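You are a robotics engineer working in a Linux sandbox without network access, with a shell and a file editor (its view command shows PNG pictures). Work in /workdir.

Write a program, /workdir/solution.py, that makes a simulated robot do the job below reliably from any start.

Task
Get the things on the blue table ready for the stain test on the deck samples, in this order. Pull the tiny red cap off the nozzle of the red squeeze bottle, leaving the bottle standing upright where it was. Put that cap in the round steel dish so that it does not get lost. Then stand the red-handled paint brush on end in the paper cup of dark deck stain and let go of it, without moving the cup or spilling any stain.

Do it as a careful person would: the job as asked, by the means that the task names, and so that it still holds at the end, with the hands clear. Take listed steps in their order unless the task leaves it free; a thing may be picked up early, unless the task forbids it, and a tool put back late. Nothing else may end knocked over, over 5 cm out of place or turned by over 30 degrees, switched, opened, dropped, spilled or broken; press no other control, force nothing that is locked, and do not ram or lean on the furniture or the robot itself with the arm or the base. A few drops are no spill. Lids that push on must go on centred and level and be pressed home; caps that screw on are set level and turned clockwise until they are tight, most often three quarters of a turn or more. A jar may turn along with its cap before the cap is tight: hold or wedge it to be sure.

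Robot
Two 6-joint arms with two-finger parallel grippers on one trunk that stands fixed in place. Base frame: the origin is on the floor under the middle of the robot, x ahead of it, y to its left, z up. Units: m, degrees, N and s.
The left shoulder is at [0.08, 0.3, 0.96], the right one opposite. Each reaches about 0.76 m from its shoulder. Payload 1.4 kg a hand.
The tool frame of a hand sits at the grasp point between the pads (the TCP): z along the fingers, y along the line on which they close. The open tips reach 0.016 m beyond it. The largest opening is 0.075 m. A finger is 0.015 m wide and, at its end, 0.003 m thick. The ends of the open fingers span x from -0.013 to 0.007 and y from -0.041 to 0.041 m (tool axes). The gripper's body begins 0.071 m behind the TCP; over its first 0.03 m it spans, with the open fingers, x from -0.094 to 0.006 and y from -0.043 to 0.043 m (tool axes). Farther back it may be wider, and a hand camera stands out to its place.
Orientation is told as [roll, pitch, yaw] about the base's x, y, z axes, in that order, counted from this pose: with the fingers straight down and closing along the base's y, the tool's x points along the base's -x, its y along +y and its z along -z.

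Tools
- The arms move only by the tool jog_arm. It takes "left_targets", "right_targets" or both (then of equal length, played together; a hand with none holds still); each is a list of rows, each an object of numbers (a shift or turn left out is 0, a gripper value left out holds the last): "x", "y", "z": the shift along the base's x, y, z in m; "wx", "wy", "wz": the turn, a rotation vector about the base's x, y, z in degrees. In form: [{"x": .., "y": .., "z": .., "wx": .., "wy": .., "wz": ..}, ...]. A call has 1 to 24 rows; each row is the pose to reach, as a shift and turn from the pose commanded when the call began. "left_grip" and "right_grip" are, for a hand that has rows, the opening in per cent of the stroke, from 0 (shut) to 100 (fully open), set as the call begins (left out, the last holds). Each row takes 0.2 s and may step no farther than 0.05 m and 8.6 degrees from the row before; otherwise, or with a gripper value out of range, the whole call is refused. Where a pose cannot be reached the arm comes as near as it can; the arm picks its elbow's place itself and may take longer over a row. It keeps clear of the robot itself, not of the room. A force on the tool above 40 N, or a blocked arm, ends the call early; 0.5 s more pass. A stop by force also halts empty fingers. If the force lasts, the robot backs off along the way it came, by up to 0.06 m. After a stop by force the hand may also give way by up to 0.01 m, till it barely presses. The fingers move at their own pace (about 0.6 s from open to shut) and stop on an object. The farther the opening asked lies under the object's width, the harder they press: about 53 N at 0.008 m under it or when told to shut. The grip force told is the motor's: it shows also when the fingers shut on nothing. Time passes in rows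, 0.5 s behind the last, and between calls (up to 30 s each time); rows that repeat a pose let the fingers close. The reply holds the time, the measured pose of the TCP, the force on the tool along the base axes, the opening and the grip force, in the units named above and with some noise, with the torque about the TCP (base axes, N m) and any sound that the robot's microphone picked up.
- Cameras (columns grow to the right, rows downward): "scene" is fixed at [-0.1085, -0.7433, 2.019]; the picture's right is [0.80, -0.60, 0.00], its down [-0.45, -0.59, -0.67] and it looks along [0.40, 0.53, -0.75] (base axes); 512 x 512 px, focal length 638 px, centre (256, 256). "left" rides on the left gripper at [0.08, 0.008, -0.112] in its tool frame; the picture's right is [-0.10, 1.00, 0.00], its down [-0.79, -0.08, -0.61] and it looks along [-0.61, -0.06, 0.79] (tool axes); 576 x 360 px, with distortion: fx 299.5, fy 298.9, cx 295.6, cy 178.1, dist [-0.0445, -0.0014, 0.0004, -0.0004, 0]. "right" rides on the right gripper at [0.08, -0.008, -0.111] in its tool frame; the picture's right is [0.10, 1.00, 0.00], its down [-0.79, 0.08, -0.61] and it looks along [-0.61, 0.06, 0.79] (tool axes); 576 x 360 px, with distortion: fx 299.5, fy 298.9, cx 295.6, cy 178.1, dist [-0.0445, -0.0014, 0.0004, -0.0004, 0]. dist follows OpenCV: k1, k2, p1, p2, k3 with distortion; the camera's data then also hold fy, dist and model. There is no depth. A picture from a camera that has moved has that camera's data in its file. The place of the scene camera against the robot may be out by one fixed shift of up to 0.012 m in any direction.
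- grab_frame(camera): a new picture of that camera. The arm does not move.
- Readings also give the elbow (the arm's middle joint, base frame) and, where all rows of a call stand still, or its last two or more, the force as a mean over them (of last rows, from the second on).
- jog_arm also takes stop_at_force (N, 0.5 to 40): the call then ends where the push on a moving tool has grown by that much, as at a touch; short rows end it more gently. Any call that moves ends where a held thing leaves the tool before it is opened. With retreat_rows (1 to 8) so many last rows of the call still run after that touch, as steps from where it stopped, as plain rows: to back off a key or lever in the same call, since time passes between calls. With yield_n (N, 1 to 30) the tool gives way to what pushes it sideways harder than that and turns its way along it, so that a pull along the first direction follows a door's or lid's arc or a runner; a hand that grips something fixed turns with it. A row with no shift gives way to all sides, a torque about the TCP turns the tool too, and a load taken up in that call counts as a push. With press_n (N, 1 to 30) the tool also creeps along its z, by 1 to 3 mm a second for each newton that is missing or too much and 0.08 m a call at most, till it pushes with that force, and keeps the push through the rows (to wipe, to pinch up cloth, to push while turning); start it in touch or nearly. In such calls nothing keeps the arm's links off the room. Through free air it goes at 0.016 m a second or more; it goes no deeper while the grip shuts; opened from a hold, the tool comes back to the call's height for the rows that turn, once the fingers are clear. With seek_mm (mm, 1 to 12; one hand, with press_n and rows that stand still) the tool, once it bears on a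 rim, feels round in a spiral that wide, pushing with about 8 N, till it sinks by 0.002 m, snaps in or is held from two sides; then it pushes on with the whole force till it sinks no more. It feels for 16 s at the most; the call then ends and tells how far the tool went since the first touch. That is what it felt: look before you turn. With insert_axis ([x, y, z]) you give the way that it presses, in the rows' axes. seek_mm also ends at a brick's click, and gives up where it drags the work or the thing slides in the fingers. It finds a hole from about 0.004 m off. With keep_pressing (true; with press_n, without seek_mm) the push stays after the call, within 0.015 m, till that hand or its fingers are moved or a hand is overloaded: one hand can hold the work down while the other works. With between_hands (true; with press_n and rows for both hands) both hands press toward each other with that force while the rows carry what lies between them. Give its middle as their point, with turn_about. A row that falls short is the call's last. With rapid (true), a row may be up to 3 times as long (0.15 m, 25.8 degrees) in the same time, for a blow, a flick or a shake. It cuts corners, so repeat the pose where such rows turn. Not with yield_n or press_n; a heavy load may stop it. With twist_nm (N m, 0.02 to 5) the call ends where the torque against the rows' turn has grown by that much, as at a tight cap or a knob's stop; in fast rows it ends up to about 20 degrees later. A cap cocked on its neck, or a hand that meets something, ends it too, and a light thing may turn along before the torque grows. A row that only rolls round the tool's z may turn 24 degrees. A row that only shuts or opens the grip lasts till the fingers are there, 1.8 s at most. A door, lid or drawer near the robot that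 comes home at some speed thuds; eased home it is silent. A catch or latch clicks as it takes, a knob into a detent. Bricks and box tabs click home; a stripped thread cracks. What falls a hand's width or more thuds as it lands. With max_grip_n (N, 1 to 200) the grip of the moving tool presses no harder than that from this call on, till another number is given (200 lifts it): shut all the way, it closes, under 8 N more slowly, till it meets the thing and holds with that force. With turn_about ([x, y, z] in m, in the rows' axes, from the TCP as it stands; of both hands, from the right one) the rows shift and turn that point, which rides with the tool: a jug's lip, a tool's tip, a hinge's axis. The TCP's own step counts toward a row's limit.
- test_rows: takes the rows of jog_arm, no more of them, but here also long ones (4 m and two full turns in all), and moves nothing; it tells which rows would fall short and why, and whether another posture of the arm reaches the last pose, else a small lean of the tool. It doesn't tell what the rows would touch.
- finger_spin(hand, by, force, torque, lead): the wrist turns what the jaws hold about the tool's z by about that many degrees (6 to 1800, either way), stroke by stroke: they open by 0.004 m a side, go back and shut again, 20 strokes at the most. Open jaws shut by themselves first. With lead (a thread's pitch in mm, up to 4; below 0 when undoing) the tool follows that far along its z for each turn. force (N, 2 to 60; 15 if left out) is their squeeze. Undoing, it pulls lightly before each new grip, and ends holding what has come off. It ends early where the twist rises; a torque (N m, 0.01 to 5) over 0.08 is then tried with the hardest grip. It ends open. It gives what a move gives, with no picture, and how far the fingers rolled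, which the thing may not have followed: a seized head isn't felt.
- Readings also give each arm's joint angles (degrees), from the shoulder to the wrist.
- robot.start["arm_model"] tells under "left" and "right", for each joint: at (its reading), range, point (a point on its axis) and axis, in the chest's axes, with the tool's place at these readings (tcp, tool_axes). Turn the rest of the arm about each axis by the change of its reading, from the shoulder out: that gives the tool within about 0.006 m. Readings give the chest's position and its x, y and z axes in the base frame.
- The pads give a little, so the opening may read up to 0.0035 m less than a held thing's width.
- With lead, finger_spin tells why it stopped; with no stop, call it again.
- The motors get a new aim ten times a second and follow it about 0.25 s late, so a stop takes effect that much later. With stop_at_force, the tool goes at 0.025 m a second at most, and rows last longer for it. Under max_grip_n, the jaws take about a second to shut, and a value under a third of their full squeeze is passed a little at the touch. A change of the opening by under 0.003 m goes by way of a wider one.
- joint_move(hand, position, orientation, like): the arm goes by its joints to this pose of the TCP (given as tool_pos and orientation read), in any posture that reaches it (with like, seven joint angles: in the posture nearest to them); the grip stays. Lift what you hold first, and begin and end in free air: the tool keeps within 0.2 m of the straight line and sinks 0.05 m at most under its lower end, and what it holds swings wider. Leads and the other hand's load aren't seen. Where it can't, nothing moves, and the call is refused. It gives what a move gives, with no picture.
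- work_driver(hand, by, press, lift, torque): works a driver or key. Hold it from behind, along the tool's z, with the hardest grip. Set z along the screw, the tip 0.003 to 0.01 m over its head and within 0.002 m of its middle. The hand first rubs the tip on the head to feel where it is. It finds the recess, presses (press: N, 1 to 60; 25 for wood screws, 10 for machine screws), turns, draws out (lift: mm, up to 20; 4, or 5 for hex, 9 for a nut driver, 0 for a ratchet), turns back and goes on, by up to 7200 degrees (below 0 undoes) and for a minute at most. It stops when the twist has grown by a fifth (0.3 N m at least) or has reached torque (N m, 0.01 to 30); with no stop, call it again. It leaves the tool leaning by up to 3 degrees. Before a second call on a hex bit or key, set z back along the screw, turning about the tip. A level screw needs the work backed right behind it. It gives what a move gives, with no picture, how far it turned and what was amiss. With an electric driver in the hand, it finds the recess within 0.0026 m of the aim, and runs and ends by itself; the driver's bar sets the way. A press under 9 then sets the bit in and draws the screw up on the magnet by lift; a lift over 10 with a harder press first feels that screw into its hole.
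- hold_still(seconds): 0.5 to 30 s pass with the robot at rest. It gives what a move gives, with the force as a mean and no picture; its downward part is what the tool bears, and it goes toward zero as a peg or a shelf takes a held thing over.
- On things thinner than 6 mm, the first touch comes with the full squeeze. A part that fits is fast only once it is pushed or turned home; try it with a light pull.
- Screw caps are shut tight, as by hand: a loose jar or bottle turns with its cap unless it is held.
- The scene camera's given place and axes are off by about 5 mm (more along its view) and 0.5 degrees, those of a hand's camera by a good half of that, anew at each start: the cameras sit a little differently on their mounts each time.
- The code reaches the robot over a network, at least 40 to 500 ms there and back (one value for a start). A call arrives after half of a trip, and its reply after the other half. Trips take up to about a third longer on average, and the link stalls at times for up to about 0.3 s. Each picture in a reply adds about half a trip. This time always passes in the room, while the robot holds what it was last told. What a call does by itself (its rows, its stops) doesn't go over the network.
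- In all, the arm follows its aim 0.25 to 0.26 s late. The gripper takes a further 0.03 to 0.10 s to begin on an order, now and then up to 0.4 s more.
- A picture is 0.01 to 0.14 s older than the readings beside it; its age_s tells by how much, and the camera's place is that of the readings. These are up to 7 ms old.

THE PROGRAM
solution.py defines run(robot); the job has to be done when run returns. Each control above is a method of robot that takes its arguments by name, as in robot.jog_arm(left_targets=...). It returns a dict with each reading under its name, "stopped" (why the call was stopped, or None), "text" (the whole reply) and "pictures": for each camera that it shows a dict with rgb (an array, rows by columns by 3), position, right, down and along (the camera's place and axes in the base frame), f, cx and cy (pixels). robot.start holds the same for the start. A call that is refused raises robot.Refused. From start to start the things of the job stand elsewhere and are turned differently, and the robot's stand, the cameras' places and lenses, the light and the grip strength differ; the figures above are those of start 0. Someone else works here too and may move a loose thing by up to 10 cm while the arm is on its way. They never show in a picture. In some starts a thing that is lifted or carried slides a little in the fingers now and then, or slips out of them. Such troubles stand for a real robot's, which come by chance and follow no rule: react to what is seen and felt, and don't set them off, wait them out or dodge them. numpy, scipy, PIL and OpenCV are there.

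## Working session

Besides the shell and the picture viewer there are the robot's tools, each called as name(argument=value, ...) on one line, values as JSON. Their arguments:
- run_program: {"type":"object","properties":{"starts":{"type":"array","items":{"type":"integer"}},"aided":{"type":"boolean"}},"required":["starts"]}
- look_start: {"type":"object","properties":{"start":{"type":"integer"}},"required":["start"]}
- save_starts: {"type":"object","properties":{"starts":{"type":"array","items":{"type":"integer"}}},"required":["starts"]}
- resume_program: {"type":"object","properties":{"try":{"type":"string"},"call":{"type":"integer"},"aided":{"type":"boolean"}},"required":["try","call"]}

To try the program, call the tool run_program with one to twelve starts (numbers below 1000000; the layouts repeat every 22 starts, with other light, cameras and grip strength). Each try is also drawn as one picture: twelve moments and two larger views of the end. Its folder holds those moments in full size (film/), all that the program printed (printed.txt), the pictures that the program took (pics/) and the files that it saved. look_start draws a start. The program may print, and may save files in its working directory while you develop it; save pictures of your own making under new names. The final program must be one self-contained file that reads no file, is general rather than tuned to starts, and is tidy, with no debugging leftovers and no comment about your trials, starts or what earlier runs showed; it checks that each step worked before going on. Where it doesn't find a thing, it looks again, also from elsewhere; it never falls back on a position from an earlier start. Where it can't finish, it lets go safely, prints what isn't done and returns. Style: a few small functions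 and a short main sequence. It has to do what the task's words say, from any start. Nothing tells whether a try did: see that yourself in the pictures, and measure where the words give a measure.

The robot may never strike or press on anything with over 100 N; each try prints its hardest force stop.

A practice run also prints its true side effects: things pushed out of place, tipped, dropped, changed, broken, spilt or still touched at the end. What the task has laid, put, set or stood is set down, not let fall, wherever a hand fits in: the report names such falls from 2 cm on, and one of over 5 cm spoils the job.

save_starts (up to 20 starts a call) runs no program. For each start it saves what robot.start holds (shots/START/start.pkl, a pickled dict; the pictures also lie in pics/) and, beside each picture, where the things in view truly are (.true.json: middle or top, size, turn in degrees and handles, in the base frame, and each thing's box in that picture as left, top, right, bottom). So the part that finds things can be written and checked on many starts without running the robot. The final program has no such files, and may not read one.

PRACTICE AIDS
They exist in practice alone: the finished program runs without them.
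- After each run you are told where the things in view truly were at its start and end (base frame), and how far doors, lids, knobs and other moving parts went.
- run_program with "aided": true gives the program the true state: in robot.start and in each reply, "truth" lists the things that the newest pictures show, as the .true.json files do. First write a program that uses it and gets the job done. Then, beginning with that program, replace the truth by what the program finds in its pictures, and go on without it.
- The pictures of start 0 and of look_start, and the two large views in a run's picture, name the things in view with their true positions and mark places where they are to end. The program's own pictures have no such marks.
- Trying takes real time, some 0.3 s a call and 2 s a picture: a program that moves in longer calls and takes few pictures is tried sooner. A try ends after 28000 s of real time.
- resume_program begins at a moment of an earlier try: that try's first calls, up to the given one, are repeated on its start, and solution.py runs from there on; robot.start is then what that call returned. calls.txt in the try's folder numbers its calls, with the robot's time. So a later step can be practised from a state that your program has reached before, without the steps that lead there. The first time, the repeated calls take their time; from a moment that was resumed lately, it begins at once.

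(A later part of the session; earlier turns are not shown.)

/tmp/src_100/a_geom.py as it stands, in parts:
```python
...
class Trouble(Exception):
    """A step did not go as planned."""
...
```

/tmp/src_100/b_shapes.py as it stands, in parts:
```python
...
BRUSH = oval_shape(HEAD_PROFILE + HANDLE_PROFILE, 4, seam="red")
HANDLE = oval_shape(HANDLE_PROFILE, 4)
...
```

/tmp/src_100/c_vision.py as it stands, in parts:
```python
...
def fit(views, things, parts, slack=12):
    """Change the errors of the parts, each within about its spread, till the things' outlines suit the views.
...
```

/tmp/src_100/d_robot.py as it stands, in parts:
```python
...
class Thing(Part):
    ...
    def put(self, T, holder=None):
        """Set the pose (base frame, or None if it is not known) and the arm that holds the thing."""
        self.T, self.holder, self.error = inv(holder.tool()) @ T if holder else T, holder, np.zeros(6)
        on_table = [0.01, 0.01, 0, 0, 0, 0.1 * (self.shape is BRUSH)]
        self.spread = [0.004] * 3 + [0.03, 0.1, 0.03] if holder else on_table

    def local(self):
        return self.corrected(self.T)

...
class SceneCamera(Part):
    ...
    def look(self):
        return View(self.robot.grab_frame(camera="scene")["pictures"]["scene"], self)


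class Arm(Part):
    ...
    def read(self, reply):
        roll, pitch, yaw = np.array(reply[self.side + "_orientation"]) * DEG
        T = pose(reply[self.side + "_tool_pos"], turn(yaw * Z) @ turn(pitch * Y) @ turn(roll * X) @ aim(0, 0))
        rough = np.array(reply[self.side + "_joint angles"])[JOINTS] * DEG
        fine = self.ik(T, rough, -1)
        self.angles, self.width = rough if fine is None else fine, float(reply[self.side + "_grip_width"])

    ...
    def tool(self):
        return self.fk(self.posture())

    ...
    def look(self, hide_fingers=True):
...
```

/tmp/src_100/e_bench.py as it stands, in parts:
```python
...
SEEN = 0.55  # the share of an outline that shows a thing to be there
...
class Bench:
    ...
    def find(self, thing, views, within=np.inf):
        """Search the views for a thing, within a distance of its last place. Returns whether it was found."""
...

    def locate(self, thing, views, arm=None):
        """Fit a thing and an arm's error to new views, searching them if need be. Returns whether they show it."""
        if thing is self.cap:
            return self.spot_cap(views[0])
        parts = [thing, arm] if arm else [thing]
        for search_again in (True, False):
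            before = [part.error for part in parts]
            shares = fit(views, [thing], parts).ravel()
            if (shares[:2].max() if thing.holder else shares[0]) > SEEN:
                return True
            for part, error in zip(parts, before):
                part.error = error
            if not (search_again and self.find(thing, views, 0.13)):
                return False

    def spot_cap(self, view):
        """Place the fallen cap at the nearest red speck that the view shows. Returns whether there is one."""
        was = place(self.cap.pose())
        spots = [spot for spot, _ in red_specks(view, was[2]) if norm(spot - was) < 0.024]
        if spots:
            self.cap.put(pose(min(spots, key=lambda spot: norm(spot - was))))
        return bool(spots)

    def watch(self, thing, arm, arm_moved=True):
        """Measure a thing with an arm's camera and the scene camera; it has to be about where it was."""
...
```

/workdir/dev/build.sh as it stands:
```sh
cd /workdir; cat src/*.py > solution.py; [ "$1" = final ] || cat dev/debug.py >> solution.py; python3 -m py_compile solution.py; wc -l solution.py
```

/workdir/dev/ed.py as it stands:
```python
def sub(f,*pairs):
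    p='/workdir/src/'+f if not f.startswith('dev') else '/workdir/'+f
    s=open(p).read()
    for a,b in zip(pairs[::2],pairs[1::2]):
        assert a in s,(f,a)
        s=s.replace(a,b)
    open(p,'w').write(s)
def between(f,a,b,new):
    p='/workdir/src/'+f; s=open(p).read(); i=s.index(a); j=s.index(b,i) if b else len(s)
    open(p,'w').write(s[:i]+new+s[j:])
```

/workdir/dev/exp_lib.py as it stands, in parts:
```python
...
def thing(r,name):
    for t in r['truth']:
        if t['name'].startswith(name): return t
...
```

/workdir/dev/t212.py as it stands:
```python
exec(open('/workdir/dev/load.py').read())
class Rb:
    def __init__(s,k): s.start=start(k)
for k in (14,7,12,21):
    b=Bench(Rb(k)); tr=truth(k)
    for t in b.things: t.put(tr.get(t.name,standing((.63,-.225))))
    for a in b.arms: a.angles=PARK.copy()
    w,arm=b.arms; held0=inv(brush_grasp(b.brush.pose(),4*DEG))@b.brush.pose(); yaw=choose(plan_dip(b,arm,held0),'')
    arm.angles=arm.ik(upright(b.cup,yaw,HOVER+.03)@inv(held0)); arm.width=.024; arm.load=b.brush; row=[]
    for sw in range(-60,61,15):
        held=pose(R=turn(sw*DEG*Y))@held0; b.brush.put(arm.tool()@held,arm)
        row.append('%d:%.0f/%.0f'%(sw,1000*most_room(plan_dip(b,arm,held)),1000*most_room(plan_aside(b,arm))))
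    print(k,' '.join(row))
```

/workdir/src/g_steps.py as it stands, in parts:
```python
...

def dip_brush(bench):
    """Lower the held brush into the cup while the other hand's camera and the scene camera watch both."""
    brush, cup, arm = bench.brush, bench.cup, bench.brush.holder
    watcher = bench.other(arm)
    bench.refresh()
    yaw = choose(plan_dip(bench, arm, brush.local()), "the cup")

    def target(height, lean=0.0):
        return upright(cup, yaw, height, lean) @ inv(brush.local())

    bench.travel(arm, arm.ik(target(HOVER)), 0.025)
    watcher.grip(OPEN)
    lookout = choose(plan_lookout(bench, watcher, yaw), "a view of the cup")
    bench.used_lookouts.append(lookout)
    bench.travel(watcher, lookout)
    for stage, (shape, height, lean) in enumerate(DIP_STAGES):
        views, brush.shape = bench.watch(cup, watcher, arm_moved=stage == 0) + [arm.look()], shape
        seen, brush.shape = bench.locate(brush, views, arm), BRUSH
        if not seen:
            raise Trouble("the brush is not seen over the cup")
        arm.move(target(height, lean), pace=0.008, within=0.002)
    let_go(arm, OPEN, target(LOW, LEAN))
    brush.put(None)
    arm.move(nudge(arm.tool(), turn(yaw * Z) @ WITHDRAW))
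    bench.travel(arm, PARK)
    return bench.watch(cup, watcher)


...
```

```bash
cd /workdir && time python3 dev/t212.py; cat dev/ed.py; cat dev/debug.py; cat dev/replay.py | head -60
```

```text
14 -60:-1000/-29 -45:-1000/1 -30:-1000/29 -15:36/52 0:34/69 15:19/78 30:-1000/57 45:-1000/23 60:-1000/-13
7 -60:-1000/-29 -45:-1000/1 -30:29/29 -15:36/52 0:34/69 15:19/78 30:-1000/57 45:-1000/23 60:-1000/-13
12 -60:-1000/-29 -45:-1000/1 -30:-1000/29 -15:-1000/52 0:34/69 15:19/78 30:-4/57 45:-1000/23 60:-1000/-13
21 -60:-1000/-29 -45:-1000/1 -30:17/29 -15:36/52 0:34/69 15:19/78 30:-1000/57 45:-1000/23 60:-1000/-13
def sub(f,*pairs):
    p='/workdir/src/'+f if not f.startswith('dev') else '/workdir/'+f
    s=open(p).read()
    for a,b in zip(pairs[::2],pairs[1::2]):
        assert a in s,(f,a)
        s=s.replace(a,b)
    open(p,'w').write(s)
def between(f,a,b,new):
    p='/workdir/src/'+f; s=open(p).read(); i=s.index(a); j=s.index(b,i) if b else len(s)
    open(p,'w').write(s[:i]+new+s[j:])


import pickle, sys, traceback
np.set_printoptions(precision=2, suppress=True, linewidth=200)
_LOG = []
_F = open("trace.txt", "w")
def _p(*a): print(*a, file=_F, flush=True)
def _who(n=2):
    f = sys._getframe(n); names = []
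    while f and f.f_code.co_name != "_run": names.append(f.f_code.co_name); f = f.f_back
    return "/".join(n for n in names[::-1] if n[0] not in "_<" and n not in ("run", "achieve"))
def _bare(r): return dict(r, pictures={c: {a: b for a, b in p.items() if a != "rgb"} for c, p in r.get("pictures", {}).items()})
class _Proxy:
    def __init__(s, r): s.r, s.start, s.Refused, s.n, s.last = r, r.start, r.Refused, 0, r.start; _LOG.append(("start", {}, _bare(r.start)))
    def __getattr__(s, name):
        def call(**k):
            r = getattr(s.r, name)(**k); s.n += 1; _LOG.append((name, k, _bare(r)))
            if "clock" in r: s.last = r
            odd = {a: b for a, b in r.items() if a in ("heard", "stopped") and b or "reach" in a}
            if odd: _p(s.n, "!!", _who(), odd)
            return r
        return call
_fit, _move, _grip, _run, _init = fit, Arm.move, Arm.grip, run, Trouble.__init__
def fit(views, things, parts, slack=12):
    m0 = [t.middle() for t in things]
    r = _fit(views, things, parts, slack)
    _p(_R.n, _who(), [t.name for t in things], r.round(2).tolist(), "d", [((t.middle() - m) * 1000).round(1).tolist() for t, m in zip(things, m0)],
       *[(p.error / DEG).round(1) for p in parts if isinstance(p, Arm)], *[(p.error[:3] * 1000).round(1) for p in parts if type(p) in (Part, SceneCamera)],
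       *[t.middle().round(4).tolist() for t in things if len(views) > 3], *[((p.error[:3]*1000).round(1), (p.error[3:]/DEG).round(1)) for p in things if p.holder and p.name != "finger"])
    return r
def move(s, T, *a, **k):
    n = _R.n; _move(s, T, *a, **k)
    _p(_R.n, _who().replace("achieve/", ""), s.side, "calls", _R.n - n, "miss", ((place(s.tool()) - place(T)) * 1000).round(1), (turn_vector(s.tool()[:3, :3] @ T[:3, :3].T) / DEG).round(1), "F", _R.last[s.side + "_force"], "t", _R.last["clock"], "w", s.width)
def grip(s, w, *a, **k):
    _grip(s, w, *a, **k); _p(_R.n, _who(), s.side, "grip", w, s.width, _R.last[s.side + "_grip_force"])
_bic, _rs = brush_in_cup, red_specks
def brush_in_cup(b, v):
    r = _bic(b, v); _p(_R.n, "brush_in_cup", r); return r
_con = cap_on_nozzle
def cap_on_nozzle(b, v):
    r = _con(b, v); _p(_R.n, "cap_on_nozzle", r); return r
def red_specks(v, h):
    r = _rs(v, h); _p(_R.n, "specks", [(a.round(4).tolist(), round(float(b), 2)) for a, b in r]); return r
_nh, _relax, _settle = nozzle_height, Arm.relax, Arm.settle
def nozzle_height(b, a):
    r = _nh(b, a); _p(_R.n, "nozzle_height", round(r * 1000, 1), "z", round(place(a.tool())[2] * 1000, 1)); return r
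def relax(s):
    d = difference(s.command, s.fk(s.angles)); T = s.tool(); _relax(s)
    _p(_R.n, _who(), "relax lead", (d[0] * 1000).round(1), (d[1] / DEG).round(1), "moved", (difference(s.tool(), T)[0] * 1000).round(1))
def settle(s, T, *a, **k):
    n = _R.n; _settle(s, T, *a, **k)
    if k: _p(_R.n, _who(), s.side, "calls", _R.n - n, "miss", ((place(s.tool()) - place(T)) * 1000).round(1))
Arm.relax, Arm.settle = relax, settle
def _trouble(s, *a):
    _init(s, *a); _p(_R.n, "TROUBLE", _who(), *a); print("at call", _R.n, end=": ")
Arm.move, Arm.grip, Trouble.__init__ = move, grip, _trouble
def run(robot):
    global _R
    _R = _Proxy(robot)
    try: _run(_R)
    except Exception: traceback.print_exc(file=sys.stdout, limit=-4)
    finally:
        if type(robot).__name__ != "Replay": pickle.dump(_LOG, open("log.pkl", "wb"))
# exec after load.py: Replay(run) feeds a debug run's replies back
class Replay:
    class Refused(Exception): pass
    class End(BaseException): pass
    def __init__(s,d):
        s.log=pickle.load(open(d+'/log.pkl','rb')); s.n=0
        s.files=[f for f in sorted(glob.glob(d+'/pics/*.png')) if not os.path.basename(f).startswith('000')]
        s.start=s.log[0][2]
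        for c,p in s.start['pictures'].items(): p['rgb']=cv2.imread(f'{d}/pics/000_{c}.png')[:,:,::-1]
        grabs=[r for n,k,r in s.log if n=='grab_frame']; assert len(grabs)==len(s.files),(len(grabs),len(s.files))
        for r,f in zip(grabs,s.files):
            for c,p in r['pictures'].items(): assert c in f; p['file']=f
    def __getattr__(s,name):
        def call(**k):
            if name!='grab_frame':
                if s.n+1<len(s.log) and s.log[s.n+1][0]==name: s.n+=1
                while s.n+1<len(s.log) and s.log[s.n+1][0]==name and s.log[s.n][1].keys()!=k.keys(): s.n+=1
                return dict(next(r for n,kk,r in s.log[s.n::-1] if n!='grab_frame'),stopped=None) if s.log[s.n][0]!=name else s.log[s.n][2]
            s.n+=1
            while s.n<len(s.log) and s.log[s.n][0]!=name:
                for a in s.arms: a.read(s.log[s.n][2]) if a.side+'_targets' in s.log[s.n][1] else 0
                s.n+=1
            if s.n>=len(s.log) or k['camera']!=s.log[s.n][1]['camera']: raise s.End((s.n,k))
            r=s.log[s.n][2]
            for p in r['pictures'].values(): p['rgb']=cv2.imread(p['file'])[:,:,::-1]
            return r
        return call
real	1m9.801s
user	1m8.520s
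sys	0m0.191s
```

```bash
cd /workdir && python3 dev/check.py 'runs/100_*' "$(cat dev/dishes.json)"; cat dev/check.py; cat dev/cuptrack.py
```

```text
# check.py 'runs/0NN_*' : per run, the last hand-camera picture that looks straight at the dish, and the last film frame
import sys,glob,json,cv2,numpy as np,re
sys.path.insert(0,'/workdir')
tiles=[];ends=[]
dishes=json.loads(sys.argv[2])
for d in sorted(glob.glob(sys.argv[1])):
    s=int(d.split('start')[1]); c=np.r_[dishes[str(s%22)],0.917]; best=None
    for j in sorted(glob.glob(d+'/pics/*_left.json')+glob.glob(d+'/pics/*_right.json')):
        p=json.load(open(j)); v=c-np.array(p['position']); z=v@np.array(p['along'])
        if z<=0: continue
        u=np.array([v@np.array(p['right']),v@np.array(p['down'])])/z*p['f']+[p['cx'],p['cy']]
        if np.linalg.norm(v)<0.27 and abs(u[0]-295)<70 and 10<u[1]<140: best=j,u
    im=cv2.imread(best[0][:-4]+'png')[:200,150:440].copy(); cv2.putText(im,f'{s} {best[0].split("/")[-1][:-5]}',(3,192),0,.5,(0,255,255),1); tiles.append(im)
    e=cv2.imread(sorted(glob.glob(d+'/film/*.png'))[-1]); e=cv2.resize(e,(400,400*e.shape[0]//e.shape[1]),interpolation=cv2.INTER_AREA); cv2.putText(e,str(s),(3,16),0,.6,(0,255,255),2); ends.append(e)
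def sheet(t,n):
    t=t+[t[0]*0]*(-len(t)%n); return np.vstack([np.hstack(t[i:i+n]) for i in range(0,len(t),n)])
cv2.imwrite('dev/s.png',sheet(tiles,4)); cv2.imwrite('dev/s.jpg',sheet(ends,4))
exec(open('/workdir/dev/load.py').read())
class Rb:
    def __init__(s,k): s.start=start(k)
d=sys.argv[1]; k=int(d.split('start')[1]); b=Bench(Rb(k%22)); tr=truth(k)
for t in b.things: t.put(tr.get(t.name))
fs=sorted(glob.glob(d+'/pics/*_scene.png')); v=View(pic(fs[1]),b.scene); fit([v],[b.bottle,b.dish,b.cup],[b.scene],24); print(place(tr['cup']))
for f in fs[8:]:
    v=View(pic(f),b.scene); b.cup.put(tr['cup']); s=fit([v],[b.cup],[b.cup]); print(f[-13:],s.round(2),(b.cup.error[:2]*1000).round(1))
```

View /workdir/dev/s.png

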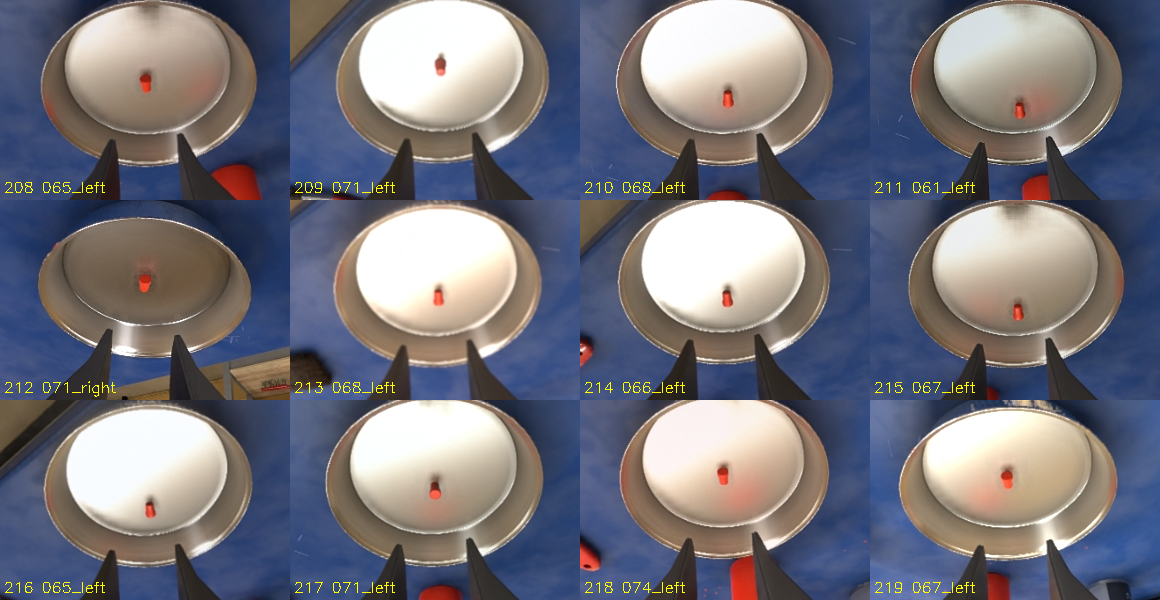

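View /workdir/dev/s.jpg

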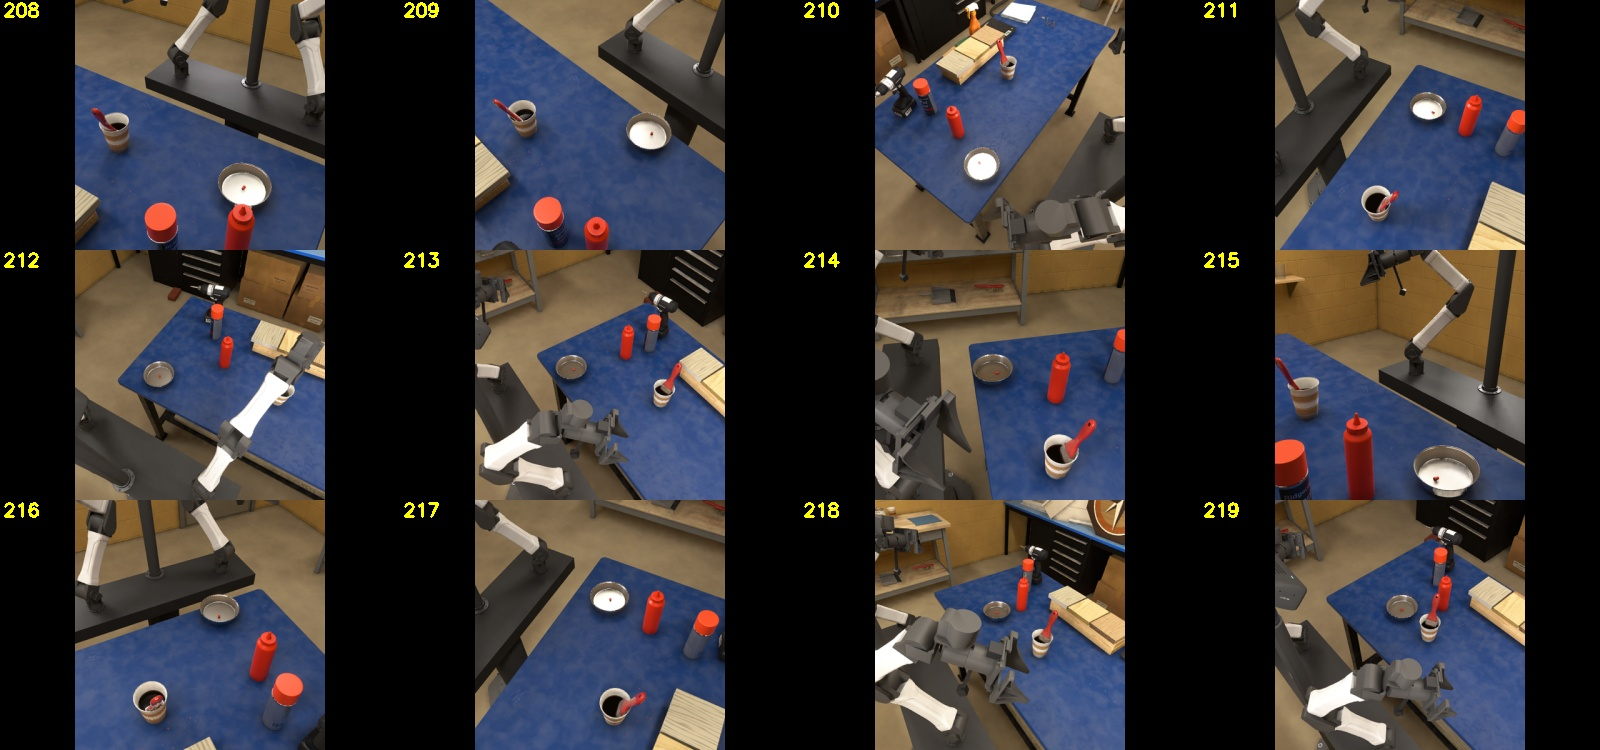

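```bash
cd /workdir && python3 dev/cuptrack.py runs/100_start211; tail -40 runs/100_start211/calls.txt | cut -c1-150
```

```text
[ 0.505 -0.269  0.9  ]
051_scene.png [[1.]] [ 0.1 -0.1]
054_scene.png [[1.]] [ 0.1 -0.1]
062_scene.png [[1.]] [ 0.  -0.1]
064_scene.png [[1.]] [ 0.  -0.1]
065_scene.png [[1.]] [ 0.  -0.1]
070_scene.png [[1.]] [ 0.  -0.1]
073_scene.png [[0.98]] [ 0.  -0.1]
077_scene.png [[0.97]] [ 0.  -0.1]
078_scene.png [[0.96]] [ 0.  -0.1]
083_scene.png [[0.97]] [ 0.1 -0.1]
086_scene.png [[0.98]] [ 0.1 -0.1]
089_scene.png [[0.98]] [ 0.1 -0.1]
095_scene.png [[1.]] [ 0.  -0.1]
104_scene.png [[0.95]] [ 0.1 -0.2]
113_scene.png [[0.93]] [ 0.1 -0.2]
117_scene.png [[0.94]] [ 0. -0.]
123_scene.png [[0.91]] [ 0.2 -0.3]
130_scene.png [[0.85]] [ 3. -3.]
139_scene.png [[0.95]] [ 2.9 -3.6]
86 146.2 s jog_arm
87 147.6 s jog_arm
88 147.9 s grab_frame
89 148.2 s grab_frame
90 148.7 s grab_frame
91 150.4 s jog_arm
92 151.3 s jog_arm
93 152.3 s jog_arm
94 153.2 s jog_arm
95 154.1 s jog_arm
96 155.2 s jog_arm
97 155.4 s grab_frame
98 155.8 s grab_frame
99 156.2 s grab_frame
100 158.6 s jog_arm
101 158.8 s grab_frame
102 159.2 s grab_frame
103 159.6 s grab_frame
104 162.2 s jog_arm
105 163.1 s jog_arm
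106 164.1 s jog_arm
107 164.3 s grab_frame
108 164.7 s grab_frame
109 165.1 s grab_frame
110 168.3 s jog_arm
111 169.2 s jog_arm
112 170.2 s jog_arm
113 171.1 s jog_arm
114 171.3 s grab_frame
115 171.7 s grab_frame
116 172.1 s grab_frame
117 173.7 s jog_arm
118 174.6 s jog_arm
119 176.6 s jog_arm
120 178.5 s jog_arm
121 181.7 s jog_arm
122 181.9 s grab_frame
123 182.3 s grab_frame
124 188.6 s jog_arm
125 190.0 s jog_arm
```

```bash
cd /workdir && grep -l "dip_brush/locate/find" runs/*/trace.txt 2>/dev/null | wc -l; ls runs/*/trace.txt | wc -l; grep -H "dip_brush/locate/find" runs/*/trace.txt | cut -c1-220 | tail -20
cat > /tmp/ed1.py <<'EOF'
exec(open('/workdir/dev/ed.py').read())
between('e_bench.py','    def locate(self','    def spot_cap(','''    def confirm(self, thing, views, arm=None):
        """Fit a thing and an arm's error to views, unless the first (of a held thing, the first two) miss it."""
        parts = [thing, arm] if arm else [thing]
        before = [part.error for part in parts]
        if fit(views, [thing], parts)[:2 if thing.holder else 1].max() > SEEN:
            return True
        for part, error in zip(parts, before):
            part.error = error
        return False

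    def locate(self, thing, views, arm=None):
        """Measure a thing in new views, searching them if need be. Returns whether they show it."""
        if thing is self.cap:
            return self.spot_cap(views[0])
        return self.confirm(thing, views, arm) or (self.find(thing, views, 0.13) and self.confirm(thing, views, arm))

''')
sub('g_steps.py','''def dip_brush(bench):
''','''def follow_brush(bench, shape, views):
    """Measure the held brush; where the views miss it once it is in the cup, the hand's own camera will do."""
    brush, arm = bench.brush, bench.brush.holder
    own, was, brush.shape = [arm.look()], brush.local(), shape
    seen = shape is HANDLE and (bench.confirm(brush, views + own, arm) or bench.confirm(brush, own))
    seen, brush.shape = seen or bench.locate(brush, views + own, arm), BRUSH
    if not seen:
        brush.put(arm.tool() @ was, arm)
        raise Trouble("the brush is not seen over the cup")


def dip_brush(bench):
''','''        views, brush.shape = bench.watch(cup, watcher, arm_moved=stage == 0) + [arm.look()], shape
        seen, brush.shape = bench.locate(brush, views, arm), BRUSH
        if not seen:
            raise Trouble("the brush is not seen over the cup")
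''','''        follow_brush(bench, shape, bench.watch(cup, watcher, arm_moved=stage == 0))
''')
EOF
python3 /tmp/ed1.py; sh dev/build.sh; awk 'length>120' src/*.py
```

```text
1
156
runs/033_start88/trace.txt:159 stand_brush/dip_brush/locate/find ['brush'] [[0.75]] d [[-1.7, 4.0, -0.8]] (array([ 0.7,  5.6, -3.1]), array([0.4, 1. , 0.6]))
1344 solution.py
```

run_program(starts=[212,190,188,211])

```text
start 212: the program ran to its end; ended at 219 s after 141 calls; force stops 0; side effects: none; picture: runs/101_start212/film.png
truly, at the start (base frame, m): red squeeze bottle middle [0.652, -0.12, 1.006], turned 26.0 degrees; steel parts dish middle [0.417, 0.129, 0.921], turned -141.0 degrees; paint brush middle [0.512, -0.285, 0.908], turned 24.0 degrees; cup of deck stain middle [0.582, -0.429, 0.956], turned -145.0 degrees
truly, at the end (base frame, m): red squeeze bottle middle [0.652, -0.12, 1.006], turned 26.0 degrees; steel parts dish middle [0.417, 0.129, 0.921], turned -141.0 degrees; paint brush middle [0.61, -0.435, 1.01], turned 168.0 degrees; stain cup top [0.582, -0.429, 0.905], turned -145.0 degrees
truly, parts that move: drill direction switch slides from 0 (shut) to 6 (open) mm: 0 at the start, 0 to 0 on the way, 0 at the end; drill clutch ring turns from 0 (shut) to 330 (open) degrees: 210 at the start, 210 to 210 on the way, 210 at the end; drill trigger slides from 0 (shut) to 8 (open) mm: -0 at the start, -0 to -0 on the way, -0 at the end; drill chuck turns from 0 (shut) to 360 (open) degrees: 0 at the start, 0 to 0 on the way, 0 at the end
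All done.

start 190: the program ran to its end; ended at 202 s after 139 calls; force stops 0; side effects: none; picture: runs/101_start190/film.png
truly, at the start (base frame, m): red squeeze bottle middle [0.652, -0.12, 1.006], turned 26.0 degrees; nozzle cap middle [0.652, -0.12, 1.119], turned 26.0 degrees; steel parts dish middle [0.417, 0.129, 0.921], turned -141.0 degrees; paint brush middle [0.512, -0.285, 0.908], turned 24.0 degrees; stain cup top [0.582, -0.429, 0.905], turned -145.0 degrees; cup of deck stain middle [0.582, -0.429, 0.956], turned -145.0 degrees
truly, at the end (base frame, m): red squeeze bottle middle [0.652, -0.12, 1.006], turned 26.0 degrees; nozzle cap middle [0.418, 0.128, 0.918], turned 168.0 degrees; steel parts dish middle [0.417, 0.129, 0.921], turned -141.0 degrees; paint brush middle [0.611, -0.433, 1.01], turned 171.0 degrees; stain cup top [0.582, -0.429, 0.905], turned -145.0 degrees
truly, parts that move: drill direction switch slides from 0 (shut) to 6 (open) mm: 0 at the start, 0 to 0 on the way, 0 at the end; drill clutch ring turns from 0 (shut) to 330 (open) degrees: 210 at the start, 210 to 210 on the way, 210 at the end; drill trigger slides from 0 (shut) to 8 (open) mm: -0 at the start, -0 to -0 on the way, -0 at the end; drill chuck turns from 0 (shut) to 360 (open) degrees: 0 at the start, 0 to 0 on the way, 0 at the end; stain remover spray trigger turns from 0 (shut) to 20 (open) degrees: -0 at the start, -0 to -0 on the way, -0 at the end
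All done.

start 188: the program ran to its end; ended at 176 s after 126 calls; force stops 0; side effects: none; picture: runs/101_start188/film.png
truly, at the start (base frame, m): red squeeze bottle middle [0.654, 0.133, 1.006], turned -92.0 degrees; steel parts dish middle [0.455, 0.199, 0.921], turned -87.0 degrees; paint brush middle [0.43, -0.055, 0.908], turned 110.0 degrees; cup of deck stain middle [0.686, -0.322, 0.956], turned -122.0 degrees
truly, at the end (base frame, m): red squeeze bottle middle [0.654, 0.133, 1.006], turned -92.0 degrees; steel parts dish middle [0.455, 0.199, 0.921], turned -87.0 degrees; paint brush middle [0.716, -0.324, 1.009], turned 177.0 degrees; stain cup top [0.686, -0.322, 0.905], turned -122.0 degrees
truly, parts that move: drill chuck turns from 0 (shut) to 360 (open) degrees: 0 at the start, 0 to 0 on the way, 0 at the end; drill clutch ring turns from 0 (shut) to 330 (open) degrees: 210 at the start, 210 to 210 on the way, 210 at the end; drill direction switch slides from 0 (shut) to 6 (open) mm: 0 at the start, 0 to 0 on the way, 0 at the end; drill trigger slides from 0 (shut) to 8 (open) mm: -0 at the start, -0 to -0 on the way, -0 at the end; stain remover spray trigger turns from 0 (shut) to 20 (open) degrees: -0 at the start, -0 to -0 on the way, -0 at the end
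All done.

start 211: the program ran to its end; ended at 222 s after 143 calls; force stops 0; side effects: none; picture: runs/101_start211/film.png
truly, at the start (base frame, m): red squeeze bottle middle [0.649, 0.181, 1.006], turned 60.0 degrees; nozzle cap middle [0.649, 0.181, 1.119], turned 60.0 degrees; steel parts dish middle [0.469, 0.203, 0.921], turned 161.0 degrees; paint brush middle [0.351, -0.191, 0.908], turned -85.0 degrees; cup of deck stain middle [0.505, -0.269, 0.956], turned 36.0 degrees
truly, at the end (base frame, m): red squeeze bottle middle [0.649, 0.181, 1.006], turned 60.0 degrees; steel parts dish middle [0.469, 0.203, 0.921], turned 161.0 degrees; paint brush middle [0.534, -0.268, 1.01], turned -178.0 degrees; stain cup top [0.505, -0.269, 0.905], turned 36.0 degrees; cup of deck stain middle [0.505, -0.269, 0.956], turned 36.0 degrees
truly, parts that move: drill chuck turns from 0 (shut) to 360 (open) degrees: 0 at the start, 0 to 0 on the way, 0 at the end; drill clutch ring turns from 0 (shut) to 330 (open) degrees: 210 at the start, 210 to 210 on the way, 210 at the end; drill direction switch slides from 0 (shut) to 6 (open) mm: 0 at the start, 0 to 0 on the way, 0 at the end; drill trigger slides from 0 (shut) to 8 (open) mm: -0 at the start, -0 to -0 on the way, -0 at the end
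at call 70: Could not yet stand the brush in the cup: the brush slipped out of the fingers.
at call 71: Could not yet stand the brush in the cup: the left arm was stopped: stopped in row 1 (right hand): the held thing left the tool; the commanded pose is now the measured one.
All done.
```

```bash
cd /workdir && for s in 212 190 188 211; do echo == $s; grep "dip_brush" runs/101_start$s/trace.txt | cut -c1-260; done; echo; grep -n "^\(6[0-9]\|7[0-9]\) " runs/101_start211/trace.txt | cut -c1-260
```

```text
== 212
101 stand_brush/dip_brush/refresh/locate/confirm ['bottle'] [[0.74]] d [[0.4, 0.1, 0.0]]
101 stand_brush/dip_brush/refresh/locate/confirm ['dish'] [[1.0]] d [[-0.0, -0.1, 0.0]]
101 stand_brush/dip_brush/refresh/locate/confirm ['cup'] [[1.0]] d [[0.0, -0.0, 0.0]]
104 stand_brush/dip_brush left grip 0.075 0.0752 0.0
108 stand_brush/dip_brush/watch/locate/confirm ['cup'] [[0.89], [0.45]] d [[-1.8, 0.8, 0.0]] [ 0.4 -0.   0.9 -0.3 -0.1  1.5]
109 stand_brush/dip_brush/follow_brush/locate/confirm ['brush'] [[0.61], [0.26], [0.94]] d [[0.1, 0.7, -1.8]] [-0.6  0.6 -0.3  0.3 -0.5 -2.6] (array([ 0.7, -0.1, -3.2]), array([-0.5,  0.9, -0.4]))
111 stand_brush/dip_brush right calls 2 miss [ 0.5 -0.3  2.1] [ 0.1 -0.  -0.2] F [3.5, -1.1, 1.3] t 183.5 w 0.0242
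113 stand_brush/dip_brush/watch/locate/confirm ['cup'] [[0.88], [0.46]] d [[0.3, -0.3, 0.0]]
114 stand_brush/dip_brush/follow_brush/locate/confirm ['brush'] [[0.67], [0.29], [0.94]] d [[0.5, -0.9, -0.9]] [-0.7  0.8 -0.4  0.2 -0.5 -2.6] (array([ 0.8,  0. , -3.6]), array([-0.3,  1.1, -0.3]))
120 stand_brush/dip_brush right calls 6 miss [-0.4 -0.4 -1.8] [ 0.1  0.  -0.1] F [-2.2, 1.7, -0.9] t 191.5 w 0.0242
122 stand_brush/dip_brush/watch/locate/confirm ['cup'] [[0.77], [0.42]] d [[-0.6, 0.4, 0.0]]
123 stand_brush/dip_brush/follow_brush/confirm ['brush'] [[0.61], [0.36], [0.94]] d [[0.0, 0.3, -0.4]] [-0.6  0.6 -0.1  0.4 -0.5 -2.7] (array([-0.4, -0. , -2.2]), array([-0.2,  0.9, -0.4]))
125 stand_brush/dip_brush right calls 2 miss [ 0.1 -0.7 -0. ] [-0.2  0.1 -0.1] F [-1.7, 1.4, 1.0] t 195.6 w 0.0242
127 stand_brush/dip_brush/watch/locate/confirm ['cup'] [[0.78], [0.45]] d [[0.6, -0.4, 0.0]]
128 stand_brush/dip_brush/follow_brush/confirm ['brush'] [[0.6], [0.37], [0.9]] d [[0.0, -0.7, 1.1]] [-0.7  0.5 -0.2  0.4 -0.5 -2.7] (array([-0.5, -0.1, -1.8]), array([-0.5,  0.8, -0.5]))
129 stand_brush/dip_brush right calls 1 miss [-1.   0.6 -1.5] [-0.3 -0.2  0.1] F [-4.8, 0.7, -2.8] t 199.6 w 0.0243
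131 stand_brush/dip_brush/watch/locate/confirm ['cup'] [[0.85], [0.42]] d [[-0.2, 0.2, 0.0]]
132 stand_brush/dip_brush/follow_brush/confirm ['brush'] [[0.52], [0.14], [0.93]] d [[-0.7, -0.4, 1.4]] [-0.8  0.3 -0.1  0.4 -0.5 -2.7] (array([-0.5, -0.2, -2.6]), array([-0.9,  1.2, -0.6]))
132 stand_brush/dip_brush/follow_brush/confirm ['brush'] [[0.93]] d [[0.2, -0.0, 0.0]] (array([-0.5, -0.2, -2.7]), array([-0.8,  1.2, -0.6]))
134 stand_brush/dip_brush right calls 2 miss [ 0.6 -0.9  1.9] [-0.   0.   0.1] F [-3.5, 1.0, 1.1] t 203.2 w 0.0243
134 stand_brush/dip_brush/let_go relax lead [-0.1  0.3 -9.9] [ 0.   1.4 -0.3] moved [0. 0. 0.]
135 stand_brush/dip_brush/let_go right grip 0.075 0.075 0.1
136 stand_brush/dip_brush right calls 1 miss [ 5.  -0.6 -4.4] [-0.  0.  0.] F [5.3, -1.4, 2.6] t 207.1 w 0.075
139 stand_brush/dip_brush/watch/locate/confirm ['cup'] [[0.82], [0.93]] d [[1.3, -0.6, 0.0]] [ 0.4  0.2  0.8 -0.6 -0.1  1.4]
== 190
100 stand_brush/dip_brush/refresh/locate/confirm ['bottle'] [[1.0]] d [[0.0, -0.0, 0.0]]
100 stand_brush/dip_brush/refresh/locate/confirm ['dish'] [[0.94]] d [[-0.0, -0.1, 0.0]]
100 stand_brush/dip_brush/refresh/locate/confirm ['cup'] [[1.0]] d [[0.0, -0.0, 0.0]]
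103 stand_brush/dip_brush left grip 0.075 0.0748 0.1
107 stand_brush/dip_brush/watch/locate/confirm ['cup'] [[0.87], [0.98]] d [[0.4, 0.5, 0.0]] [ 0.3 -0.2  1.1 -0.5 -0.2  1.7]
108 stand_brush/dip_brush/follow_brush/locate/confirm ['brush'] [[0.67], [0.9], [0.91]] d [[-0.4, -0.7, -0.5]] [-0.4 -0.2  0.5  0.3 -0.5 -2.9] (array([ 0.5, -0.3, -1.8]), array([-0.6,  0.8,  0.5]))
109 stand_brush/dip_brush right calls 1 miss [ 1.3 -0.1 -1. ] [0.5 0.3 0.2] F [-1.7, -0.7, -0.1] t 169.7 w 0.0246
111 stand_brush/dip_brush/watch/locate/confirm ['cup'] [[0.86], [0.95]] d [[0.0, 0.0, 0.0]]
112 stand_brush/dip_brush/follow_brush/locate/confirm ['brush'] [[0.69], [0.89], [0.91]] d [[-0.3, -2.0, 0.1]] [-0.6 -0.2  0.5  0.2 -0.5 -2.9] (array([ 0.5, -0.3, -2.1]), array([-0.4,  0.8,  0.6]))
116 stand_brush/dip_brush right calls 4 miss [ 0.1 -0.3 -1.9] [-0.1 -0.1 -0.2] F [2.6, 0.4, -2.3] t 175.1 w 0.0246
118 stand_brush/dip_brush/watch/locate/confirm ['cup'] [[0.77], [0.95]] d [[0.0, 0.0, 0.0]]
119 stand_brush/dip_brush/follow_brush/confirm ['brush'] [[0.63], [0.93], [0.95]] d [[0.4, 1.3, -0.8]] [-0.5 -0.4  0.9  0.3 -0.5 -2.8] (array([-1.1, -0.1, -0.2]), array([0.7, 0.7, 0.7]))
122 stand_brush/dip_brush right calls 3 miss [-0.4 -0.   0.1] [-0.1 -0.1  0.1] F [0.3, 0.3, 0.9] t 179.6 w 0.0247
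124 stand_brush/dip_brush/watch/locate/confirm ['cup'] [[0.76], [0.93]] d [[0.1, 0.1, 0.0]]
125 stand_brush/dip_brush/follow_brush/confirm ['brush'] [[0.57], [0.94], [0.94]] d [[-0.5, -0.1, 0.7]] [-0.5 -0.5  1.   0.2 -0.5 -2.8] (array([-1.1, -0.2, -0.4]), array([0.9, 0.7, 0.7]))
127 stand_brush/dip_brush right calls 2 miss [ 0.6 -0.5  0.2] [-0.2 -0.2 -0. ] F [-5.7, 0.9, -2.5] t 184.1 w 0.0247
129 stand_brush/dip_brush/watch/locate/confirm ['cup'] [[0.8], [0.96]] d [[0.2, -0.1, 0.0]]
130 stand_brush/dip_brush/follow_brush/confirm ['brush'] [[0.48], [0.88], [0.93]] d [[-0.7, 0.4, 1.9]] [-0.5 -0.9  1.2  0.2 -0.5 -2.7] (array([-1.1, -0.5, -1.1]), array([1.4, 1.1, 0.6]))
132 stand_brush/dip_brush right calls 2 miss [0.2 1.6 0.6] [-0.  -0.2  0.1] F [3.0, -1.3, 2.8] t 186.9 w 0.0247
132 stand_brush/dip_brush/let_go relax lead [-1.2 -1.7 -7.2] [-0.2  1.5  0.2] moved [0. 0. 0.]
133 stand_brush/dip_brush/let_go right grip 0.075 0.0748 0.0
134 stand_brush/dip_brush right calls 1 miss [ 3.9 -2.3 -3.1] [ 0.   0.1 -0.2] F [4.3, -0.9, -0.3] t 190.6 w 0.0748
137 stand_brush/dip_brush/watch/locate/confirm ['cup'] [[0.8], [0.98]] d [[-0.6, -0.3, 0.0]] [ 0.3  0.   1.  -0.7 -0.2  1.5]
== 188
85 stand_brush/dip_brush/refresh/locate/confirm ['bottle'] [[1.0]] d [[-0.0, 0.0, 0.0]]
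85 stand_brush/dip_brush/refresh/locate/confirm ['dish'] [[1.0]] d [[0.0, 0.0, 0.0]]
85 stand_brush/dip_brush/refresh/locate/confirm ['cup'] [[1.0]] d [[0.0, -0.0, 0.0]]
88 stand_brush/dip_brush left grip 0.075 0.0746 0.0
92 stand_brush/dip_brush/watch/locate/confirm ['cup'] [[0.81], [0.78]] d [[0.0, -0.1, 0.0]] [-0.5  0.2  0.7 -0.  -2.3 -1.5]
93 stand_brush/dip_brush/follow_brush/locate/confirm ['brush'] [[0.63], [0.3], [0.9]] d [[0.1, 4.0, -3.9]] [-0.   0.6 -0.3  0.7  0.3 -0.8] (array([ 0.2,  1.2, -1.9]), array([-0.4,  0.6,  0.5]))
96 stand_brush/dip_brush right calls 3 miss [ 0.2 -1.4  0.5] [-0.1 -0.  -0.2] F [3.8, 0.0, 0.7] t 139.8 w 0.0244
98 stand_brush/dip_brush/watch/locate/confirm ['cup'] [[0.79], [0.64]] d [[0.1, 0.1, 0.0]]
99 stand_brush/dip_brush/follow_brush/locate/confirm ['brush'] [[0.69], [0.36], [0.92]] d [[0.1, -2.7, -0.6]] [-0.3  0.7 -0.3  0.7  0.4 -0.9] (array([ 0.3,  1.3, -2.2]), array([0.1, 0.7, 0.6]))
102 stand_brush/dip_brush right calls 3 miss [-1.1  1.   1.2] [-0.  -0.1  0.4] F [2.1, -0.8, 0.2] t 145.0 w 0.0244
104 stand_brush/dip_brush/watch/locate/confirm ['cup'] [[0.71], [0.59]] d [[0.2, -0.1, 0.0]]
105 stand_brush/dip_brush/follow_brush/confirm ['brush'] [[0.62], [0.24], [0.93]] d [[0.0, -0.9, 0.5]] [-0.3  0.5 -0.1  0.8  0.4 -0.9] (array([-0.9,  1.2, -0.4]), array([0.3, 0.4, 0.5]))
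107 stand_brush/dip_brush right calls 2 miss [-0.9  1.3  1.3] [-0.1 -0.3  0. ] F [-4.0, -0.8, 0.5] t 149.3 w 0.0249
109 stand_brush/dip_brush/watch/locate/confirm ['cup'] [[0.71], [0.64]] d [[0.1, 0.0, 0.0]]
110 stand_brush/dip_brush/follow_brush/confirm ['brush'] [[0.57], [0.25], [0.93]] d [[-0.2, 0.3, 0.4]] [-0.3  0.4 -0.   0.9  0.4 -0.9] (array([-1. ,  1.1, -0.3]), array([0.3, 0.4, 0.5]))
115 stand_brush/dip_brush right calls 5 miss [ 0.4  0.5 -1.6] [ 0.   0.1 -0.1] F [-8.3, -0.8, -5.5] t 157.6 w 0.0249
117 stand_brush/dip_brush/watch/locate/confirm ['cup'] [[0.78], [0.54]] d [[0.4, 0.2, 0.0]]
118 stand_brush/dip_brush/follow_brush/confirm ['brush'] [[0.56], [0.11], [0.88]] d [[0.2, 2.5, 0.6]] [-0.1  0.3  0.   1.   0.3 -0.8] (array([-1.1,  0.9, -0.5]), array([0. , 0.7, 0.3]))
119 stand_brush/dip_brush right calls 1 miss [ 0.4  1.  -0.5] [0.2 0.3 0.4] F [2.6, 0.4, 1.1] t 159.9 w 0.0249
119 stand_brush/dip_brush/let_go relax lead [-2.7  1.5  8.4] [ 0.1 -0.4  0. ] moved [0. 0. 0.]
120 stand_brush/dip_brush/let_go right grip 0.075 0.0747 0.1
121 stand_brush/dip_brush right calls 1 miss [ 3.  -0.3 11. ] [-0.  -0.9 -0. ] F [7.3, 0.9, 3.3] t 163.8 w 0.0747
124 stand_brush/dip_brush/watch/locate/confirm ['cup'] [[0.77], [0.93]] d [[-0.9, -0.1, 0.0]] [-0.4  0.1  0.7  0.  -2.3 -1.5]
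== 211
105 stand_brush/dip_brush/refresh/locate/confirm ['bottle'] [[1.0]] d [[-0.0, 0.0, 0.0]]
105 stand_brush/dip_brush/refresh/locate/confirm ['dish'] [[1.0]] d [[-0.1, -0.3, 0.0]]
105 stand_brush/dip_brush/refresh/locate/confirm ['cup'] [[1.0]] d [[-0.0, 0.0, 0.0]]
108 stand_brush/dip_brush left grip 0.075 0.075 0.1
112 stand_brush/dip_brush/watch/locate/confirm ['cup'] [[0.97], [0.95]] d [[0.0, -0.1, 0.0]] [ 1.  -0.   1.3  1.4  0.7 -1.1]
113 stand_brush/dip_brush/follow_brush/locate/confirm ['brush'] [[0.68], [0.82], [0.89]] d [[3.4, 7.4, -1.5]] [-0.1  0.2  1.2  3.7  0.2 -3.2] (array([-3. ,  0.6, 11.8]), array([-2.1, -3.8, -0.1]))
115 stand_brush/dip_brush right calls 2 miss [ 0.6 -0.8 -0.7] [ 0.4 -0.3 -0.2] F [-1.9, -1.7, -2.9] t 188.4 w 0.0242
117 stand_brush/dip_brush/watch/locate/confirm ['cup'] [[0.95], [0.93]] d [[0.0, 0.1, 0.0]]
118 stand_brush/dip_brush/follow_brush/locate/confirm ['brush'] [[0.71], [0.75], [0.9]] d [[0.6, -2.1, 0.2]] [-0.4  0.2  1.3  3.5  0.2 -3.1] (array([-3.2,  0.7, 12.3]), array([-3.3, -3.8, -0.2]))
121 stand_brush/dip_brush right calls 3 miss [0.3 0.2 0. ] [-0.1  0.  -0. ] F [1.5, -1.6, -1.8] t 193.8 w 0.0242
123 stand_brush/dip_brush/watch/locate/confirm ['cup'] [[0.89], [0.93]] d [[0.1, -0.1, 0.0]]
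124 stand_brush/dip_brush/follow_brush/confirm ['brush'] [[0.58], [0.81], [0.92]] d [[1.1, 0.3, -1.1]] [-0.4  0.4  1.4  3.3  0.1 -2.8] (array([-3.4,  0.5, 12.7]), array([-3.7, -3.8, -0.4]))
127 stand_brush/dip_brush right calls 3 miss [-0.5  0.3  0.3] [ 0.1 -0.3 -0.1] F [-3.6, -2.0, -0.8] t 199.0 w 0.0242
129 stand_brush/dip_brush/watch/locate/confirm ['cup'] [[0.91], [0.94]] d [[0.1, -0.1, 0.0]]
130 stand_brush/dip_brush/follow_brush/confirm ['brush'] [[0.61], [0.84], [0.91]] d [[1.1, -0.2, 1.2]] [-0.5  0.6  1.3  3.1  0.1 -2.8] (array([-3.5,  0.3, 11.6]), array([-4.2, -3.5, -0.6]))
131 stand_brush/dip_brush right calls 1 miss [-1.6  0.9 -0.1] [-0.2 -0.3  0.1] F [-3.7, -0.6, -2.9] t 203.2 w 0.0239
133 stand_brush/dip_brush/watch/locate/confirm ['cup'] [[0.9], [0.83]] d [[-0.0, 0.0, 0.0]]
134 stand_brush/dip_brush/follow_brush/confirm ['brush'] [[0.65], [0.91], [0.86]] d [[-1.1, 0.9, 1.2]] [-0.4  0.3  1.3  3.3  0.1 -3. ] (array([-3.4, -0.1, 10.1]), array([-4.3, -2.9, -0.8]))
136 stand_brush/dip_brush right calls 2 miss [ 1.   0.7 -0.2] [0.  0.3 0.1] F [3.0, 1.1, 2.9] t 206.8 w 0.0239
136 stand_brush/dip_brush/let_go relax lead [-0.6 -0.1 -6.6] [-0.2  1.4  0.2] moved [0. 0. 0.]
137 stand_brush/dip_brush/let_go right grip 0.075 0.0744 0.1
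138 stand_brush/dip_brush right calls 1 miss [ 5.4 -0.4  0.2] [ 0.2 -0.5  0.1] F [3.1, -0.4, 0.3] t 210.7 w 0.0744
141 stand_brush/dip_brush/watch/locate/confirm ['cup'] [[0.9], [0.94]] d [[-0.3, 0.0, 0.0]] [ 1.1  0.   1.3  1.4  0.8 -1.3]

52:60 stand_brush/fetch_brush/pick_brush/watch/locate/confirm ['brush'] [[1.0], [0.93]] d [[-0.0, 0.2, 0.0]] [-0.8 -0.1  1.2  4.2  0.3 -4. ]
53:61 stand_brush/fetch_brush/pick_brush right calls 1 miss [-3.  0. -1.] [-0.8  0.2  0.2] F [-6.3, -3.7, -2.2] t 104.1 w 0.0552
54:63 stand_brush/fetch_brush/pick_brush/watch/locate/confirm ['brush'] [[0.99], [0.82]] d [[0.1, -0.4, 0.0]] [-0.8  0.2  1.   3.7  0.3 -3.8]
55:64 stand_brush/fetch_brush/pick_brush right calls 1 miss [-1.   1.1 -1.7] [-0.1  0.1  0.3] F [2.0, 2.6, -0.1] t 106.2 w 0.0552
56:66 stand_brush/fetch_brush/pick_brush/watch/locate/confirm ['brush'] [[0.98], [0.78]] d [[0.0, 0.1, 0.0]] [-0.8  0.3  0.9  3.7  0.6 -3.7]
57:68 stand_brush/fetch_brush/pick_brush right calls 2 miss [-0.1 -0.   0.2] [ 0.1 -0.  -0. ] F [-0.2, 1.1, 1.5] t 109.1 w 0.0552
58:69 stand_brush/fetch_brush/pick_brush right grip 0 0.0246 52.2
59:70 TROUBLE stand_brush/fetch_brush/pick_brush/lift/follow/jog the brush slipped out of the fingers
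60:71 !! stand_clear/grip/grip/jog {'stopped': 'stopped in row 1 (right hand): the held thing left the tool; the commanded pose is now the measured one'}
61:71 TROUBLE stand_clear/grip/grip/jog the left arm was stopped: stopped in row 1 (right hand): the held thing left the tool; the commanded pose is now the measured one
62:72 stand_clear right grip 0.045 0.0454 0.0
63:74 stand_brush/require/refresh/locate/confirm ['bottle'] [[1.0]] d [[0.0, -0.0, 0.0]]
64:74 stand_brush/require/refresh/locate/confirm ['dish'] [[1.0]] d [[0.0, 0.1, 0.0]]
65:74 stand_brush/require/refresh/locate/confirm ['cup'] [[1.0]] d [[-0.0, -0.0, 0.0]]
66:75 brush_in_cup False
67:76 stand_brush/fetch_brush/require/refresh/locate/confirm ['bottle'] [[1.0]] d [[0.0, -0.0, 0.0]]
68:76 stand_brush/fetch_brush/require/refresh/locate/confirm ['dish'] [[1.0]] d [[0.0, 0.0, 0.0]]
69:76 stand_brush/fetch_brush/require/refresh/locate/confirm ['cup'] [[1.0]] d [[0.0, 0.0, 0.0]]
```

```bash
cd /workdir && sh dev/build.sh final && awk 'length>120' solution.py; md5sum solution.py; cp solution.py /tmp/solution_102.py; rm -rf /tmp/src_102; cp -r src /tmp/src_102
```

```text
1281 solution.py
5c2f5d99531617e3e6849e6d90d66c02  solution.py
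```

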